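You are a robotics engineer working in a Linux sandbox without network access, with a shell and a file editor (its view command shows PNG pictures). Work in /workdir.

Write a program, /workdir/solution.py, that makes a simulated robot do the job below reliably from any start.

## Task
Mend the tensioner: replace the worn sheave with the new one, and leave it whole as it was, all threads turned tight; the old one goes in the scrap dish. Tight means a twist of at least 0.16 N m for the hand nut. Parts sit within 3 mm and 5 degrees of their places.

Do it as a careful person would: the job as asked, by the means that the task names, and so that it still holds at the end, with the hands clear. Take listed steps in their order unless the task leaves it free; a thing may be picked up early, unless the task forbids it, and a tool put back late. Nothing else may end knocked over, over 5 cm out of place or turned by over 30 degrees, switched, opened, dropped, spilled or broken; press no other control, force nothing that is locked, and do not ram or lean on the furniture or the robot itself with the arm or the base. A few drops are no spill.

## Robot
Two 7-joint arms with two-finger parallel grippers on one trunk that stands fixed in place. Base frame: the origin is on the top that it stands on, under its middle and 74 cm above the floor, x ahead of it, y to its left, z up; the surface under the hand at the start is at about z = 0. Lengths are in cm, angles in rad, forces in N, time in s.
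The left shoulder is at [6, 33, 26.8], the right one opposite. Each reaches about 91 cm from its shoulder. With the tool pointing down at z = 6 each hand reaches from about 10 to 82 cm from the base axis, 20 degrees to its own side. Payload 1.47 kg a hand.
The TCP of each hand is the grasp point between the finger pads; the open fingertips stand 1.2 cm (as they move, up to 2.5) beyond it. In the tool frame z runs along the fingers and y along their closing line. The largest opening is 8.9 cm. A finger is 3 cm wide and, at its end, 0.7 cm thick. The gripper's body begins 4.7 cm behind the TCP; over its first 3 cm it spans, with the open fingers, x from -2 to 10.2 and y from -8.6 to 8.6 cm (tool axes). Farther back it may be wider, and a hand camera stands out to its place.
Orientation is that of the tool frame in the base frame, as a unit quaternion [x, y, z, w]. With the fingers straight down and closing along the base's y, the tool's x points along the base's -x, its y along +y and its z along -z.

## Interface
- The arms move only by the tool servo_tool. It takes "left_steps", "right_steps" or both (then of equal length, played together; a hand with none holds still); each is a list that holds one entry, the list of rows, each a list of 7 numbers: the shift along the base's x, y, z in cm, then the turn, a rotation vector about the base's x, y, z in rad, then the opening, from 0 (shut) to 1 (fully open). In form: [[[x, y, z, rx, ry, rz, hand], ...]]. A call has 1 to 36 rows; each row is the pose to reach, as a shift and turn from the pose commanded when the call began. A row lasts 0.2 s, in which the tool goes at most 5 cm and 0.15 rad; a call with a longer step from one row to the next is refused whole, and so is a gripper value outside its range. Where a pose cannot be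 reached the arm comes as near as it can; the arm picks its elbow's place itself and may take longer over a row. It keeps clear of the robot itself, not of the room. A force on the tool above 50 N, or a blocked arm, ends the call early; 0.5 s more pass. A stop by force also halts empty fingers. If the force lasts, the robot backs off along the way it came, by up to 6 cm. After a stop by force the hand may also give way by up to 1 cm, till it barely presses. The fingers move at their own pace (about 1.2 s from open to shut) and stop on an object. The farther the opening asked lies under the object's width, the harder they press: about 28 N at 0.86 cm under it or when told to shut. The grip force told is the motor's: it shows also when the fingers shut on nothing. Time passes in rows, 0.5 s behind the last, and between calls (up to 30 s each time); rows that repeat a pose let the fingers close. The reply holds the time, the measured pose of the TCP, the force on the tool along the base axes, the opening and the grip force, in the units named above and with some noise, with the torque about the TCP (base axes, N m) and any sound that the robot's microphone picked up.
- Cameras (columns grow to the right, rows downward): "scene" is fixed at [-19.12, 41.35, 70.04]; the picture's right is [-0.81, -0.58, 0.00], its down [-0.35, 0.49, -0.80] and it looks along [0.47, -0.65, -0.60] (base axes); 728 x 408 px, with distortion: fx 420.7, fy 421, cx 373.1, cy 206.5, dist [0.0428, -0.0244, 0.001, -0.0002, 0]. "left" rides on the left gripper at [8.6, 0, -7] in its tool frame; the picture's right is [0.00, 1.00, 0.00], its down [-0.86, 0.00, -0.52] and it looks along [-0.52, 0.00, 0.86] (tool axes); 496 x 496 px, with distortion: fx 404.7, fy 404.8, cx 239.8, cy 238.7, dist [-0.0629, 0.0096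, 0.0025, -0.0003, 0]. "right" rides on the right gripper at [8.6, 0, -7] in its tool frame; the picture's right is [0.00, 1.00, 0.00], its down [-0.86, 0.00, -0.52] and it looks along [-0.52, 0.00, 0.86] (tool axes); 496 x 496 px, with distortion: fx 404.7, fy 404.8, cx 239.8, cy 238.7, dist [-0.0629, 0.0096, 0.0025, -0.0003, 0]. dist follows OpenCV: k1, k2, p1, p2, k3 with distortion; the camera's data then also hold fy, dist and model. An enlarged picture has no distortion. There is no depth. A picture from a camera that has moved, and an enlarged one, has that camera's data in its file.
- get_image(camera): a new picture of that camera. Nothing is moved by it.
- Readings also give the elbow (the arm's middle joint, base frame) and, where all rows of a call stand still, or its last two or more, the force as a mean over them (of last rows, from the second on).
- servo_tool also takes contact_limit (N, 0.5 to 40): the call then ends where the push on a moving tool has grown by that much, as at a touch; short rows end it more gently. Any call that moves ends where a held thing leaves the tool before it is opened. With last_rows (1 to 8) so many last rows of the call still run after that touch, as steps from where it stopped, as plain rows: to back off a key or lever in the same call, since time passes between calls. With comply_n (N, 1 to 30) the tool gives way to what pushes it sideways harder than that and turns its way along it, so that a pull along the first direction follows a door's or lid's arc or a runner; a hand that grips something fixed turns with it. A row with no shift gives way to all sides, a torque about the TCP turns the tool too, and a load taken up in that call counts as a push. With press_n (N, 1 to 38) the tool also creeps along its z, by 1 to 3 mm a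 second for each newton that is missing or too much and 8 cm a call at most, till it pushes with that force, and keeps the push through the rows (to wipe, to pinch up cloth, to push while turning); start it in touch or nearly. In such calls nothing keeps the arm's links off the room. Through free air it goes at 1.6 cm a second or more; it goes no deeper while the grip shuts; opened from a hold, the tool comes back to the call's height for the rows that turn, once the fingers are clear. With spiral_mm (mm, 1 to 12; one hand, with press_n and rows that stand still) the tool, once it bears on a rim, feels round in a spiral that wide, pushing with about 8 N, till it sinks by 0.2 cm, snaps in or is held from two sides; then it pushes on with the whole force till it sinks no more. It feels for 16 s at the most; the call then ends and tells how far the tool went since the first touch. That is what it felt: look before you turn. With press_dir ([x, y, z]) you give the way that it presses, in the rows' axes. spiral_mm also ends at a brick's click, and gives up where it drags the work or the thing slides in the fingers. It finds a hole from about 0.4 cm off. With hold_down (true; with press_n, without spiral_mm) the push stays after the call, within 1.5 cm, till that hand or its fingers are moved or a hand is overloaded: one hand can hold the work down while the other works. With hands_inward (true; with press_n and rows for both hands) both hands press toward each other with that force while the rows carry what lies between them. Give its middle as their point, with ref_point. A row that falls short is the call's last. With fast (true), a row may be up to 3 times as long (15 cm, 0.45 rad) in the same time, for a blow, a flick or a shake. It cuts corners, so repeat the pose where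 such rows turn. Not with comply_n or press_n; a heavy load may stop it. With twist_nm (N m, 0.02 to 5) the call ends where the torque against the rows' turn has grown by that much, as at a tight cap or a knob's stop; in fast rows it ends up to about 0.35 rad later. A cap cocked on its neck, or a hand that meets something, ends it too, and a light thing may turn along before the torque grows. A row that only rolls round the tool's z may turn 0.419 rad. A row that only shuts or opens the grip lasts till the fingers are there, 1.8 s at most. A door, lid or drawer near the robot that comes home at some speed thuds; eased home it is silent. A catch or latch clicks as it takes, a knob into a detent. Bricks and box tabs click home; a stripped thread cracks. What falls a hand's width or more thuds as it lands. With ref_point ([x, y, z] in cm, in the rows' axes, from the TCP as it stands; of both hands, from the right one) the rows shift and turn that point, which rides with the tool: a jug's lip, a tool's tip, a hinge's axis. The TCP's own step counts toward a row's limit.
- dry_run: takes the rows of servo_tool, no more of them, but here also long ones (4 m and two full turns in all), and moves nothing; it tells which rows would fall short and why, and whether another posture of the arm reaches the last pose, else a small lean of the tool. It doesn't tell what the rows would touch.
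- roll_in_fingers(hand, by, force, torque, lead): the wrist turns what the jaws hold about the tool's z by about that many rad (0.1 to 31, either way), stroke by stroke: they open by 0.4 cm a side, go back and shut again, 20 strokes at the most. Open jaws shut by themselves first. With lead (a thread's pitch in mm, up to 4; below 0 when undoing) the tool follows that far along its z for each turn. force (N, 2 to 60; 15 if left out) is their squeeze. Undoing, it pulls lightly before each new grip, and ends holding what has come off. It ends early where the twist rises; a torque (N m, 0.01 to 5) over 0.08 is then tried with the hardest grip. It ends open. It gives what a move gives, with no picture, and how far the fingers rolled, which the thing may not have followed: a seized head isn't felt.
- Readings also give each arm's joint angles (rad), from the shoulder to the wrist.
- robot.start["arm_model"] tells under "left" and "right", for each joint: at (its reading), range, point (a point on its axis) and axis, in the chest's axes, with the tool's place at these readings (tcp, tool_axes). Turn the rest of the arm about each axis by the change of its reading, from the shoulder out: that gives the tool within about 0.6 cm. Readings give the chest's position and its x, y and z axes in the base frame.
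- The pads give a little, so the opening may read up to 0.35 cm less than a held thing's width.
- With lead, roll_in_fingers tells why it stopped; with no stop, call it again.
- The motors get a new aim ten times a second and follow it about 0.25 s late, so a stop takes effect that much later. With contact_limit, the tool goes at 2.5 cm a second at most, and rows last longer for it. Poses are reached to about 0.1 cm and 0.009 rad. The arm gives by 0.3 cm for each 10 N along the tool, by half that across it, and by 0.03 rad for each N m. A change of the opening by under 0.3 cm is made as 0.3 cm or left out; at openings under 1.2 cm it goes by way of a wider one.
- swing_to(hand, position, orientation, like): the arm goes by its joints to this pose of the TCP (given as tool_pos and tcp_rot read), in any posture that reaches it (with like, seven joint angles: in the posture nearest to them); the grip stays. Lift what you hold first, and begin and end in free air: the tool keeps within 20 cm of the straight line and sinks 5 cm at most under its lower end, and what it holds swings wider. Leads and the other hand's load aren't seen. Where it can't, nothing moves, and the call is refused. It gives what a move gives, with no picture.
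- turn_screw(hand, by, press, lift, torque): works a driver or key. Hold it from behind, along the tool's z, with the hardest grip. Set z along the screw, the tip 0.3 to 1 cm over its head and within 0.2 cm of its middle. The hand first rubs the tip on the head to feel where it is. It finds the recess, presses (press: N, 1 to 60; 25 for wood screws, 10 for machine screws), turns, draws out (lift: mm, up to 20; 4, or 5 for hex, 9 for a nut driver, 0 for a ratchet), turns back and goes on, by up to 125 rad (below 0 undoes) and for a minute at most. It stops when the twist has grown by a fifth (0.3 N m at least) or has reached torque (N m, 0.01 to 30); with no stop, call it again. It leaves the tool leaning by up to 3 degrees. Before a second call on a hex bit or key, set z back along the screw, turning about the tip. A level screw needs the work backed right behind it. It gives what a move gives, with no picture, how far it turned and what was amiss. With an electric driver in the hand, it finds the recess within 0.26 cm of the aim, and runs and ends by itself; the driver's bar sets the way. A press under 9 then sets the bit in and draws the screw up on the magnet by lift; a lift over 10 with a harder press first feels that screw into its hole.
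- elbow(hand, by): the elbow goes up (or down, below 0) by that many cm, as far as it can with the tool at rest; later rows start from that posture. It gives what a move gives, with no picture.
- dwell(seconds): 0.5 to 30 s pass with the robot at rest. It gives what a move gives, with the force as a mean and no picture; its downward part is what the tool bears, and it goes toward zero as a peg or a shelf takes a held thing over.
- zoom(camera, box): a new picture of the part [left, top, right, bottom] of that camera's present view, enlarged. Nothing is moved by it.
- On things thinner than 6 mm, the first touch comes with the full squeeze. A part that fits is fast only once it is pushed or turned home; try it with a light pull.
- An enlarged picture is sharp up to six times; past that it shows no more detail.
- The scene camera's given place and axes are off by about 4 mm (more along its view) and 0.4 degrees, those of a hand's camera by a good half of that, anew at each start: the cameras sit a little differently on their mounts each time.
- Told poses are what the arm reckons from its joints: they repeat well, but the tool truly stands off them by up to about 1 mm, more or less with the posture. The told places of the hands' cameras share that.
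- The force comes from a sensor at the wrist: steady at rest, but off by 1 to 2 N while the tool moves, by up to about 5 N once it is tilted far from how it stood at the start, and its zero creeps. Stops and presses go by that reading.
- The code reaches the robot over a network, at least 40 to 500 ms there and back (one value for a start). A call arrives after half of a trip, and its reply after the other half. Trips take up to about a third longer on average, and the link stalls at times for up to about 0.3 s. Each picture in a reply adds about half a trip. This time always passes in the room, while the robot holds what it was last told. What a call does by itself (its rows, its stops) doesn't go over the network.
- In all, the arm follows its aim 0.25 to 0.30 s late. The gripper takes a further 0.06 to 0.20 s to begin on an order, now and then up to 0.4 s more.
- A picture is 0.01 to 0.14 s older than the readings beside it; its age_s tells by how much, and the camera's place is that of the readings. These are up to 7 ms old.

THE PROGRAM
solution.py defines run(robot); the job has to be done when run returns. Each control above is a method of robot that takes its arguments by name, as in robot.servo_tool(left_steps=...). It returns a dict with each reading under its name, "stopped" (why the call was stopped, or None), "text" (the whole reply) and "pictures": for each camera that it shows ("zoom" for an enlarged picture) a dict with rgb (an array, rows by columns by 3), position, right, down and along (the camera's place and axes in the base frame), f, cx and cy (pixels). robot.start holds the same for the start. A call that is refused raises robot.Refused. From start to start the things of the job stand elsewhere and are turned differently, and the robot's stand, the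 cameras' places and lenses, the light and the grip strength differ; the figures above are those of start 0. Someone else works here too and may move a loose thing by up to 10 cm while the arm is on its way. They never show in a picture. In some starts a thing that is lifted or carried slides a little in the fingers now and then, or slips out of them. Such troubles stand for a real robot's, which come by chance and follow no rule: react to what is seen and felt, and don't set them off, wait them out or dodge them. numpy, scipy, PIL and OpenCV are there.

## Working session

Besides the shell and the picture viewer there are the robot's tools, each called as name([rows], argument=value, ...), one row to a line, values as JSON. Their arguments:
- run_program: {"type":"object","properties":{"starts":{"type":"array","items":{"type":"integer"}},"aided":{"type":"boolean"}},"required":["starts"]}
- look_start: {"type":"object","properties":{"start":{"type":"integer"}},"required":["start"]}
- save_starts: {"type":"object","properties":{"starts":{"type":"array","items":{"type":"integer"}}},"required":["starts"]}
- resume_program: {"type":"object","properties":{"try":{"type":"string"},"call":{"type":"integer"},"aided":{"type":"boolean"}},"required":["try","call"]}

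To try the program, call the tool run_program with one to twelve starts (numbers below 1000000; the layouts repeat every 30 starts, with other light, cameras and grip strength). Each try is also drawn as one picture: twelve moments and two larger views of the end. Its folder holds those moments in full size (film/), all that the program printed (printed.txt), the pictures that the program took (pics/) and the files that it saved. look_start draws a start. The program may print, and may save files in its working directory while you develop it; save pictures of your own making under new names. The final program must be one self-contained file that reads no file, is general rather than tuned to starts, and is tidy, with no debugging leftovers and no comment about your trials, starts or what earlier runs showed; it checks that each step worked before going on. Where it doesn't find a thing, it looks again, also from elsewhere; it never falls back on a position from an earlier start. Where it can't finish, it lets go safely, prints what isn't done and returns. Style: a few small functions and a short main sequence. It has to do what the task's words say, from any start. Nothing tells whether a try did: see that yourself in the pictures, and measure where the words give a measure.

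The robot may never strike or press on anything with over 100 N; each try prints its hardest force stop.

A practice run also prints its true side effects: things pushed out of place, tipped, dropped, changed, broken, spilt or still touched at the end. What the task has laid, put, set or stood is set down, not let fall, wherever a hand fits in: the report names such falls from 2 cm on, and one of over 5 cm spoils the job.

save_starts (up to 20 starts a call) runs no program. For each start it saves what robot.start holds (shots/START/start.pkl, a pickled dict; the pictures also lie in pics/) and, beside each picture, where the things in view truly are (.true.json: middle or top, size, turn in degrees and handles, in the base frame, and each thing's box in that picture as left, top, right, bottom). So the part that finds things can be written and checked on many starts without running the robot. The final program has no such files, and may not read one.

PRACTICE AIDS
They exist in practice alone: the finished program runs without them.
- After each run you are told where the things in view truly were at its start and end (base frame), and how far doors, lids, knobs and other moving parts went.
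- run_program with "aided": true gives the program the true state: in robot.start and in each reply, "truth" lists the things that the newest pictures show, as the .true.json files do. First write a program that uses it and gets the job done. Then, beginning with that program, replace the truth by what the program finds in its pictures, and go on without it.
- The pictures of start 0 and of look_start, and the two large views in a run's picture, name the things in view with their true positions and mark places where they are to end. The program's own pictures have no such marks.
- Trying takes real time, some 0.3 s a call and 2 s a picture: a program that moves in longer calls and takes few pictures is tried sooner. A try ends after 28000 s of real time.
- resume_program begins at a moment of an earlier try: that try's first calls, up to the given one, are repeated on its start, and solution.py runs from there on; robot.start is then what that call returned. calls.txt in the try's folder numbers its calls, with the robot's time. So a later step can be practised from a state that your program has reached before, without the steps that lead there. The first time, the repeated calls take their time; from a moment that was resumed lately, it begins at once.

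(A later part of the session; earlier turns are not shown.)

run_program(starts=[175,176,177,178,179,203,193,185,187,196,199,190])

```text
start 175: the program ran to its end; ended at 800 s after 433 calls; force stops 0; side effects: none; picture: runs/053_start175/film.png
truly, at the start (base frame, cm): line sheave middle [55.0, 2.0, 3.1], turned 180.0 degrees; new sheave middle [62.4, 16.6, 0.9], turned -85.0 degrees; line sheave middle [55.0, 2.0, 8.5], turned -180.0 degrees; line sheave middle [55.0, 2.0, 11.2], turned -180.0 degrees; guard link middle [55.0, -0.8, 12.4], turned -180.0 degrees; hand nut middle [55.0, 2.0, 13.7], turned -180.0 degrees; thread cap middle [55.0, 2.0, 15.3], turned -180.0 degrees; worn sheave middle [55.0, 2.0, 5.8], turned -180.0 degrees; scrap dish inside top [20.0, 1.0, 0.4], turned -180.0 degrees; leaflet middle [52.3, -26.2, 13.3], turned -163.0 degrees; scrap dish middle [20.0, 1.0, 1.5], turned -180.0 degrees
truly, at the end (base frame, cm): line sheave middle [55.0, 2.0, 3.1], turned -180.0 degrees; new sheave middle [55.0, 2.0, 5.8], turned -89.0 degrees; line sheave middle [55.0, 1.9, 8.5], turned 169.0 degrees; line sheave middle [55.0, 2.0, 11.2], turned -180.0 degrees; guard link middle [55.0, -0.8, 12.5], turned 179.0 degrees; hand nut middle [55.0, 2.0, 13.7], turned -50.0 degrees; thread cap middle [55.0, 2.0, 15.3], turned -167.0 degrees; worn sheave middle [20.1, 1.0, 1.3], turned 88.0 degrees; scrap dish inside top [20.0, 1.0, 0.4], turned -180.0 degrees; leaflet middle [52.3, -26.2, 13.3], turned -163.0 degrees
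The nut bears a twist of 0.30 N m.
The tensioner is mended and the worn sheave is in the scrap dish.

start 176: the program ran to its end; ended at 1321 s after 644 calls; force stops 0; side effects: none; picture: runs/053_start176/film.png
truly, at the start (base frame, cm): line sheave middle [28.0, -15.0, 3.1], turned -90.0 degrees; new sheave middle [18.1, 18.4, 0.9], turned 129.0 degrees; line sheave middle [28.0, -15.0, 8.5], turned -90.0 degrees; line sheave middle [28.0, -15.0, 11.2], turned -90.0 degrees; guard link middle [30.8, -15.0, 12.4], turned -90.0 degrees; hand nut middle [28.0, -15.0, 13.7], turned -90.0 degrees; thread cap middle [28.0, -15.0, 15.3], turned -90.0 degrees; worn sheave middle [28.0, -15.0, 5.8], turned -90.0 degrees; scrap dish inside top [29.0, -50.0, 0.4], turned -90.0 degrees; scrap dish middle [29.0, -50.0, 1.5], turned -90.0 degrees; leaflet middle [54.8, -25.6, 13.3], turned -73.0 degrees
truly, at the end (base frame, cm): line sheave middle [28.0, -15.0, 3.1], turned -90.0 degrees; new sheave middle [28.0, -15.0, 5.8], turned 24.0 degrees; line sheave middle [28.0, -15.0, 8.5], turned -98.0 degrees; line sheave middle [28.0, -15.0, 11.2], turned -86.0 degrees; guard link middle [30.8, -15.0, 12.4], turned -91.0 degrees; hand nut middle [28.0, -15.0, 13.7], turned 51.0 degrees; thread cap middle [28.0, -15.0, 15.3], turned -116.0 degrees; worn sheave middle [29.0, -49.9, 1.3], turned 25.0 degrees; scrap dish inside top [29.0, -50.0, 0.4], turned -90.0 degrees
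Trying again: the spacer slipped out of the fingers.
The nut bears a twist of 0.36 N m.
Trying again: the cap slipped out of the fingers.
The tensioner is mended and the worn sheave is in the scrap dish.

start 177: the program ran to its end; ended at 1098 s after 566 calls; force stops 0; side effects: none; picture: runs/053_start177/film.png
truly, at the start (base frame, cm): line sheave middle [28.0, -15.0, 3.1], turned -90.0 degrees; new sheave middle [21.3, 9.9, 0.9], turned 89.0 degrees; line sheave middle [28.0, -15.0, 8.5], turned -90.0 degrees; line sheave middle [28.0, -15.0, 11.2], turned -90.0 degrees; guard link middle [30.8, -15.0, 12.4], turned -90.0 degrees; hand nut middle [28.0, -15.0, 13.7], turned -90.0 degrees; thread cap middle [28.0, -15.0, 15.3], turned -90.0 degrees; worn sheave middle [28.0, -15.0, 5.8], turned -90.0 degrees; scrap dish inside top [29.0, -50.0, 0.4], turned -90.0 degrees; leaflet middle [52.9, -12.8, 13.3], turned -80.0 degrees; scrap dish middle [29.0, -50.0, 1.5], turned -90.0 degrees
truly, at the end (base frame, cm): line sheave middle [28.0, -15.0, 3.1], turned -90.0 degrees; new sheave middle [28.0, -15.0, 5.8], turned -96.0 degrees; line sheave middle [28.0, -15.0, 8.5], turned -92.0 degrees; line sheave middle [28.0, -15.0, 11.2], turned -92.0 degrees; guard link middle [30.8, -15.0, 12.4], turned -91.0 degrees; hand nut middle [28.0, -15.0, 13.7], turned 53.0 degrees; thread cap middle [28.0, -15.0, 15.3], turned -91.0 degrees; worn sheave middle [28.7, -50.0, 1.3], turned -176.0 degrees; scrap dish inside top [29.0, -50.0, 0.4], turned -90.0 degrees
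Trying again: the sheave isn't where it was.
The nut bears a twist of 0.27 N m.
The tensioner is mended and the worn sheave is in the scrap dish.

start 178: the program ran to its end; ended at 1089 s after 549 calls; force stops 0; side effects: none; picture: runs/053_start178/film.png
truly, at the start (base frame, cm): line sheave middle [23.0, -10.0, 3.1], turned -90.0 degrees; new sheave middle [17.9, 9.3, 0.9], turned 112.0 degrees; line sheave middle [23.0, -10.0, 8.5], turned -90.0 degrees; line sheave middle [23.0, -10.0, 11.2], turned -90.0 degrees; guard link middle [25.8, -10.0, 12.4], turned -90.0 degrees; hand nut middle [23.0, -10.0, 13.7], turned -90.0 degrees; thread cap middle [23.0, -10.0, 15.3], turned -90.0 degrees; worn sheave middle [23.0, -10.0, 5.8], turned -90.0 degrees; scrap dish inside top [24.0, -45.0, 0.4], turned -90.0 degrees; leaflet middle [52.1, -0.9, 13.3], turned -73.0 degrees
truly, at the end (base frame, cm): line sheave middle [23.0, -10.0, 3.1], turned -90.0 degrees; new sheave middle [23.0, -10.0, 5.8], turned -82.0 degrees; line sheave middle [23.0, -10.0, 8.5], turned -80.0 degrees; line sheave middle [23.0, -10.0, 11.2], turned -94.0 degrees; guard link middle [25.8, -10.0, 12.5], turned -91.0 degrees; hand nut middle [23.0, -10.0, 13.7], turned 117.0 degrees; thread cap middle [23.0, -10.0, 15.3], turned -89.0 degrees; worn sheave middle [23.9, -45.0, 1.3], turned 172.0 degrees; scrap dish inside top [24.0, -45.0, 0.4], turned -90.0 degrees
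Trying again: the nut slipped out of the fingers.
The nut bears a twist of 0.26 N m.
The tensioner is mended and the worn sheave is in the scrap dish.

start 179: the program ran to its end; ended at 1133 s after 506 calls; force stops 0; side effects: none; picture: runs/053_start179/film.png
truly, at the start (base frame, cm): line sheave middle [23.0, -25.0, 3.1], turned -90.0 degrees; new sheave middle [23.6, 0.6, 0.9], turned -36.0 degrees; line sheave middle [23.0, -25.0, 8.5], turned -90.0 degrees; line sheave middle [23.0, -25.0, 11.2], turned -90.0 degrees; guard link middle [25.8, -25.0, 12.4], turned -90.0 degrees; hand nut middle [23.0, -25.0, 13.7], turned -90.0 degrees; thread cap middle [23.0, -25.0, 15.3], turned -90.0 degrees; worn sheave middle [23.0, -25.0, 5.8], turned -90.0 degrees; scrap dish inside top [24.0, -60.0, 0.4], turned -90.0 degrees; leaflet middle [54.6, -27.4, 13.3], turned -101.0 degrees; scrap dish middle [24.0, -60.0, 1.5], turned -90.0 degrees
truly, at the end (base frame, cm): line sheave middle [23.0, -25.0, 3.1], turned -90.0 degrees; new sheave middle [23.0, -25.0, 5.8], turned 103.0 degrees; line sheave middle [23.0, -25.0, 8.5], turned -80.0 degrees; line sheave middle [23.0, -25.0, 11.2], turned -91.0 degrees; guard link middle [25.8, -25.0, 12.5], turned -91.0 degrees; hand nut middle [23.0, -25.0, 13.7], turned 37.0 degrees; thread cap middle [23.0, -25.0, 15.3], turned -91.0 degrees; worn sheave middle [24.0, -60.0, 1.3], turned 167.0 degrees; scrap dish inside top [24.0, -60.0, 0.4], turned -90.0 degrees
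The nut bears a twist of 0.30 N m.
The tensioner is mended and the worn sheave is in the scrap dish.

start 203: the program ran to its end; ended at 1133 s after 578 calls; force stops 0; side effects: none; picture: runs/053_start203/film.png
truly, at the start (base frame, cm): line sheave middle [23.0, -10.0, 3.1], turned -90.0 degrees; new sheave middle [28.7, 7.9, 0.9], turned 13.0 degrees; line sheave middle [23.0, -10.0, 8.5], turned -90.0 degrees; line sheave middle [23.0, -10.0, 11.2], turned -90.0 degrees; guard link middle [25.8, -10.0, 12.4], turned -90.0 degrees; hand nut middle [23.0, -10.0, 13.7], turned -90.0 degrees; thread cap middle [23.0, -10.0, 15.3], turned -90.0 degrees; worn sheave middle [23.0, -10.0, 5.8], turned -90.0 degrees; scrap dish inside top [24.0, -45.0, 0.4], turned -90.0 degrees; leaflet middle [52.9, -10.9, 13.3], turned -89.0 degrees; scrap dish middle [24.0, -45.0, 1.5], turned -90.0 degrees
truly, at the end (base frame, cm): line sheave middle [23.0, -10.0, 3.1], turned -90.0 degrees; new sheave middle [23.0, -10.0, 5.8], turned -54.0 degrees; line sheave middle [23.0, -10.0, 8.5], turned -97.0 degrees; line sheave middle [23.0, -10.0, 11.2], turned -96.0 degrees; guard link middle [25.8, -10.0, 12.5], turned -91.0 degrees; hand nut middle [23.0, -10.0, 13.7], turned 60.0 degrees; thread cap middle [23.0, -10.0, 15.3], turned -93.0 degrees; worn sheave middle [24.0, -45.5, 1.3], turned 173.0 degrees; scrap dish inside top [24.0, -45.0, 0.4], turned -90.0 degrees
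Trying again: the spacer slipped out of the fingers.
The nut bears a twist of 0.51 N m.
The tensioner is mended and the worn sheave is in the scrap dish.

start 193: the program ran to its end; ended at 910 s after 485 calls; force stops 0; side effects: none; picture: runs/053_start193/film.png
truly, at the start (base frame, cm): line sheave middle [28.0, -10.0, 3.1], turned -90.0 degrees; new sheave middle [36.0, 19.6, 0.9], turned 6.0 degrees; line sheave middle [28.0, -10.0, 8.5], turned -90.0 degrees; line sheave middle [28.0, -10.0, 11.2], turned -90.0 degrees; guard link middle [30.8, -10.0, 12.4], turned -90.0 degrees; hand nut middle [28.0, -10.0, 13.7], turned -90.0 degrees; thread cap middle [28.0, -10.0, 15.3], turned -90.0 degrees; worn sheave middle [28.0, -10.0, 5.8], turned -90.0 degrees; scrap dish inside top [29.0, -45.0, 0.4], turned -90.0 degrees; leaflet middle [56.1, -13.4, 13.3], turned -109.0 degrees
truly, at the end (base frame, cm): line sheave middle [28.0, -10.0, 3.1], turned -90.0 degrees; new sheave middle [28.0, -10.0, 5.8], turned -98.0 degrees; line sheave middle [28.0, -10.0, 8.5], turned -86.0 degrees; line sheave middle [28.0, -10.0, 11.2], turned -87.0 degrees; guard link middle [30.8, -10.0, 12.5], turned -91.0 degrees; hand nut middle [28.0, -10.0, 13.7], turned 34.0 degrees; thread cap middle [28.0, -10.0, 15.3], turned -85.0 degrees; worn sheave middle [29.1, -45.2, 1.3], turned 36.0 degrees; scrap dish inside top [29.0, -45.0, 0.4], turned -90.0 degrees
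The nut bears a twist of 0.38 N m.
The tensioner is mended and the worn sheave is in the scrap dish.

start 185: the program ran to its end; ended at 966 s after 488 calls; force stops 0; side effects: none; picture: runs/053_start185/film.png
truly, at the start (base frame, cm): line sheave middle [55.0, 2.0, 3.1], turned 180.0 degrees; new sheave middle [62.4, 14.5, 0.9], turned -16.0 degrees; line sheave middle [55.0, 2.0, 8.5], turned -180.0 degrees; line sheave middle [55.0, 2.0, 11.2], turned -180.0 degrees; guard link middle [55.0, -0.8, 12.4], turned -180.0 degrees; hand nut middle [55.0, 2.0, 13.7], turned -180.0 degrees; thread cap middle [55.0, 2.0, 15.3], turned -180.0 degrees; worn sheave middle [55.0, 2.0, 5.8], turned -180.0 degrees; scrap dish inside top [20.0, 1.0, 0.4], turned -180.0 degrees; leaflet middle [61.2, -21.1, 13.3], turned -168.0 degrees; scrap dish middle [20.0, 1.0, 1.5], turned -180.0 degrees
truly, at the end (base frame, cm): line sheave middle [55.0, 2.0, 3.1], turned 180.0 degrees; new sheave middle [55.0, 2.0, 5.8], turned -16.0 degrees; line sheave middle [55.0, 2.0, 8.5], turned -176.0 degrees; line sheave middle [55.0, 2.0, 11.2], turned -178.0 degrees; guard link middle [55.0, -0.8, 12.5], turned 178.0 degrees; hand nut middle [55.0, 2.0, 13.7], turned -83.0 degrees; thread cap middle [55.0, 2.0, 15.3], turned -178.0 degrees; worn sheave middle [19.6, 1.0, 1.3], turned 85.0 degrees; scrap dish inside top [20.0, 1.0, 0.4], turned -180.0 degrees
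Trying again: the sheave isn't where it was.
The nut bears a twist of 0.26 N m.
The tensioner is mended and the worn sheave is in the scrap dish.

start 187: the program ran to its end; ended at 1071 s after 543 calls; force stops 0; side effects: none; picture: runs/053_start187/film.png
truly, at the start (base frame, cm): line sheave middle [28.0, -20.0, 3.1], turned -90.0 degrees; new sheave middle [28.6, 2.2, 0.9], turned 172.0 degrees; line sheave middle [28.0, -20.0, 8.5], turned -90.0 degrees; line sheave middle [28.0, -20.0, 11.2], turned -90.0 degrees; guard link middle [30.8, -20.0, 12.4], turned -90.0 degrees; hand nut middle [28.0, -20.0, 13.7], turned -90.0 degrees; thread cap middle [28.0, -20.0, 15.3], turned -90.0 degrees; worn sheave middle [28.0, -20.0, 5.8], turned -90.0 degrees; scrap dish inside top [29.0, -55.0, 0.4], turned -90.0 degrees; scrap dish middle [29.0, -55.0, 1.5], turned -90.0 degrees; leaflet middle [51.9, -31.2, 13.3], turned -96.0 degrees
truly, at the end (base frame, cm): line sheave middle [28.0, -20.0, 3.1], turned -90.0 degrees; new sheave middle [28.0, -20.0, 5.8], turned 109.0 degrees; line sheave middle [28.0, -20.0, 8.5], turned -91.0 degrees; line sheave middle [28.0, -20.0, 11.2], turned -91.0 degrees; guard link middle [30.8, -20.0, 12.5], turned -91.0 degrees; hand nut middle [28.0, -20.0, 13.7], turned 15.0 degrees; thread cap middle [28.0, -20.0, 15.3], turned -92.0 degrees; worn sheave middle [29.0, -54.9, 1.3], turned 32.0 degrees; scrap dish inside top [29.0, -55.0, 0.4], turned -90.0 degrees
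The nut bears a twist of 0.42 N m.
Trying again: the cap didn't snap on.
The tensioner is mended and the worn sheave is in the scrap dish.

start 196: the program ran to its end; ended at 952 s after 482 calls; force stops 0; side effects: none; picture: runs/053_start196/film.png
truly, at the start (base frame, cm): line sheave middle [28.0, -10.0, 3.1], turned -90.0 degrees; new sheave middle [32.0, 26.7, 0.9], turned -153.0 degrees; line sheave middle [28.0, -10.0, 8.5], turned -90.0 degrees; line sheave middle [28.0, -10.0, 11.2], turned -90.0 degrees; guard link middle [30.8, -10.0, 12.4], turned -90.0 degrees; hand nut middle [28.0, -10.0, 13.7], turned -90.0 degrees; thread cap middle [28.0, -10.0, 15.3], turned -90.0 degrees; worn sheave middle [28.0, -10.0, 5.8], turned -90.0 degrees; scrap dish inside top [29.0, -45.0, 0.4], turned -90.0 degrees; leaflet middle [52.5, -22.4, 13.3], turned -85.0 degrees
truly, at the end (base frame, cm): line sheave middle [28.0, -10.0, 3.1], turned -90.0 degrees; new sheave middle [28.0, -10.0, 5.8], turned 69.0 degrees; line sheave middle [28.0, -10.0, 8.5], turned -97.0 degrees; line sheave middle [28.0, -10.0, 11.2], turned -87.0 degrees; guard link middle [30.8, -10.0, 12.5], turned -92.0 degrees; hand nut middle [28.0, -10.0, 13.7], turned 15.0 degrees; thread cap middle [28.0, -10.0, 15.3], turned -86.0 degrees; worn sheave middle [29.1, -45.6, 1.3], turned -61.0 degrees; scrap dish inside top [29.0, -45.0, 0.4], turned -90.0 degrees
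The nut bears a twist of 0.36 N m.
The tensioner is mended and the worn sheave is in the scrap dish.

start 199: the program ran to its end; ended at 962 s after 533 calls; force stops 0; side effects: none; picture: runs/053_start199/film.png
truly, at the start (base frame, cm): line sheave middle [55.0, 2.0, 3.1], turned 180.0 degrees; new sheave middle [70.6, 12.6, 0.9], turned -60.0 degrees; line sheave middle [55.0, 2.0, 8.5], turned -180.0 degrees; line sheave middle [55.0, 2.0, 11.2], turned -180.0 degrees; guard link middle [55.0, -0.8, 12.4], turned -180.0 degrees; hand nut middle [55.0, 2.0, 13.7], turned -180.0 degrees; thread cap middle [55.0, 2.0, 15.3], turned -180.0 degrees; worn sheave middle [55.0, 2.0, 5.8], turned -180.0 degrees; scrap dish inside top [20.0, 1.0, 0.4], turned -180.0 degrees; scrap dish middle [20.0, 1.0, 1.5], turned -180.0 degrees; leaflet middle [68.4, -20.6, 13.3], turned -171.0 degrees
truly, at the end (base frame, cm): line sheave middle [55.0, 2.0, 3.1], turned -180.0 degrees; new sheave middle [55.0, 2.0, 5.8], turned -62.0 degrees; line sheave middle [55.0, 2.0, 8.5], turned 36.0 degrees; line sheave middle [55.0, 2.0, 11.2], turned -179.0 degrees; guard link middle [55.0, -0.8, 12.4], turned 179.0 degrees; hand nut middle [55.0, 2.0, 13.7], turned -41.0 degrees; thread cap middle [55.0, 2.0, 15.3], turned 179.0 degrees; worn sheave middle [20.0, 0.4, 1.3], turned 86.0 degrees; scrap dish inside top [20.0, 1.0, 0.4], turned -180.0 degrees
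Trying again: the sheave slipped out of the fingers.
Trying again: the fingers missed the sheave.
The nut bears a twist of 0.28 N m.
The tensioner is mended and the worn sheave is in the scrap dish.

start 190: the program ran to its end; ended at 1465 s after 707 calls; force stops 0; side effects: none; picture: runs/053_start190/film.png
truly, at the start (base frame, cm): line sheave middle [28.0, -20.0, 3.1], turned -90.0 degrees; new sheave middle [16.5, 6.1, 0.9], turned 72.0 degrees; line sheave middle [28.0, -20.0, 8.5], turned -90.0 degrees; line sheave middle [28.0, -20.0, 11.2], turned -90.0 degrees; guard link middle [30.8, -20.0, 12.4], turned -90.0 degrees; hand nut middle [28.0, -20.0, 13.7], turned -90.0 degrees; thread cap middle [28.0, -20.0, 15.3], turned -90.0 degrees; worn sheave middle [28.0, -20.0, 5.8], turned -90.0 degrees; scrap dish inside top [29.0, -55.0, 0.4], turned -90.0 degrees; leaflet middle [53.8, -15.6, 13.3], turned -96.0 degrees; scrap dish middle [29.0, -55.0, 1.5], turned -90.0 degrees
truly, at the end (base frame, cm): line sheave middle [28.0, -20.0, 3.1], turned -90.0 degrees; new sheave middle [27.9, -20.0, 5.8], turned -145.0 degrees; line sheave middle [28.0, -20.0, 8.5], turned -94.0 degrees; line sheave middle [28.0, -20.0, 11.2], turned -99.0 degrees; guard link middle [30.8, -20.0, 12.5], turned -91.0 degrees; hand nut middle [28.0, -20.0, 13.7], turned 33.0 degrees; thread cap middle [28.0, -20.0, 15.3], turned -92.0 degrees; worn sheave middle [28.4, -55.0, 1.3], turned 161.0 degrees; scrap dish inside top [29.0, -55.0, 0.4], turned -90.0 degrees
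Trying again: the link slipped out of the fingers.
Trying again: the sheave isn't where it was.
Trying again: the sheave slipped out of the fingers.
The nut bears a twist of 0.36 N m.
The tensioner is mended and the worn sheave is in the scrap dish.
```

```bash
cd /workdir && cmp solution.py tmp/final_v6.py && cmp solution.py runs/053_start190/solution.py && echo "same file as was run" && grep -n -E "open\(|pickle|truth|LOG|import " solution.py; cat runs/053_start*/printed.txt | sort | uniq -c | sort -rn
```

```text
same file as was run
5:from contextlib import suppress
6:from dataclasses import dataclass, field
8:import cv2
9:import numpy as np
10:from scipy import ndimage
11:from scipy.optimize import least_squares
12:from scipy.spatial.transform import Rotation, Slerp
     12 The tensioner is mended and the worn sheave is in the scrap dish.
      3 Trying again: the sheave isn't where it was.
      3 The nut bears a twist of 0.36 N m.
      2 Trying again: the spacer slipped out of the fingers.
      2 Trying again: the sheave slipped out of the fingers.
      2 The nut bears a twist of 0.30 N m.
      2 The nut bears a twist of 0.26 N m.
      1 Trying again: the nut slipped out of the fingers.
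      1 Trying again: the link slipped out of the fingers.
      1 Trying again: the fingers missed the sheave.
      1 Trying again: the cap slipped out of the fingers.
      1 Trying again: the cap didn't snap on.
      1 The nut bears a twist of 0.51 N m.
      1 The nut bears a twist of 0.42 N m.
      1 The nut bears a twist of 0.38 N m.
      1 The nut bears a twist of 0.28 N m.
      1 The nut bears a twist of 0.27 N m.
```

View /workdir/runs/053_start187/film.png

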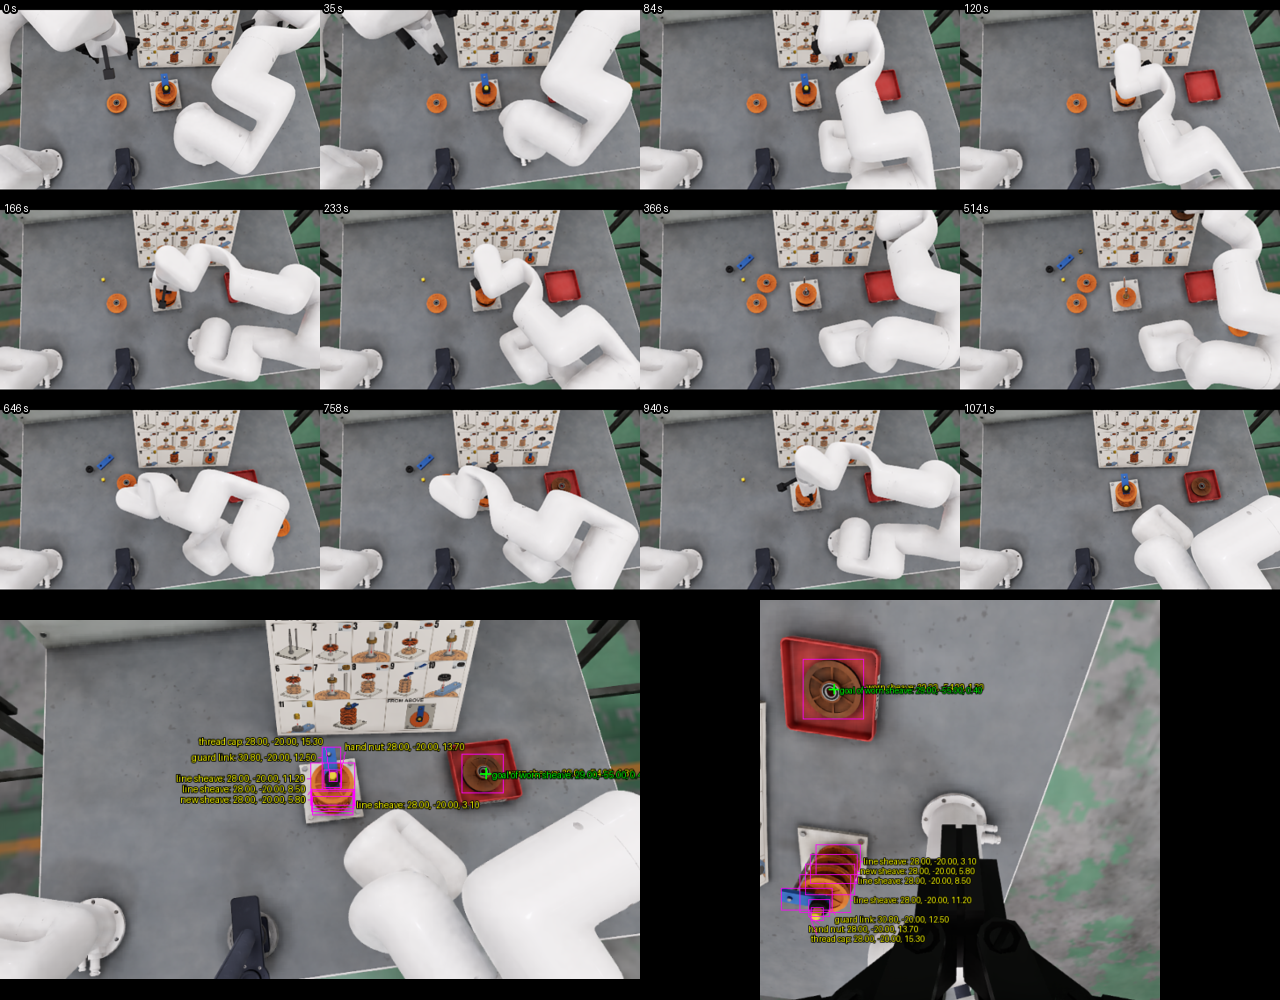

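View /workdir/runs/053_start190/film.png

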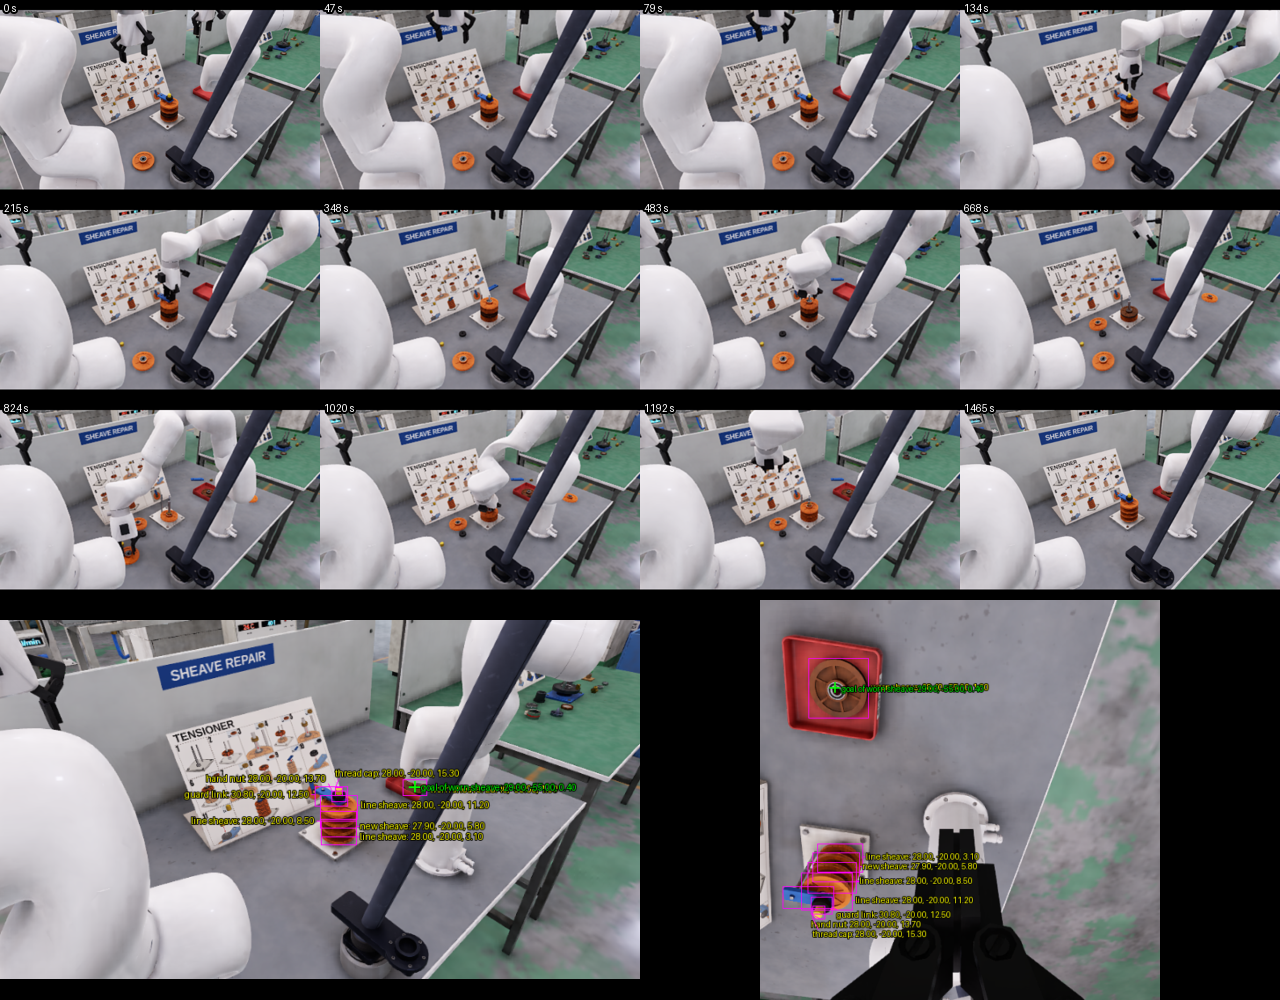

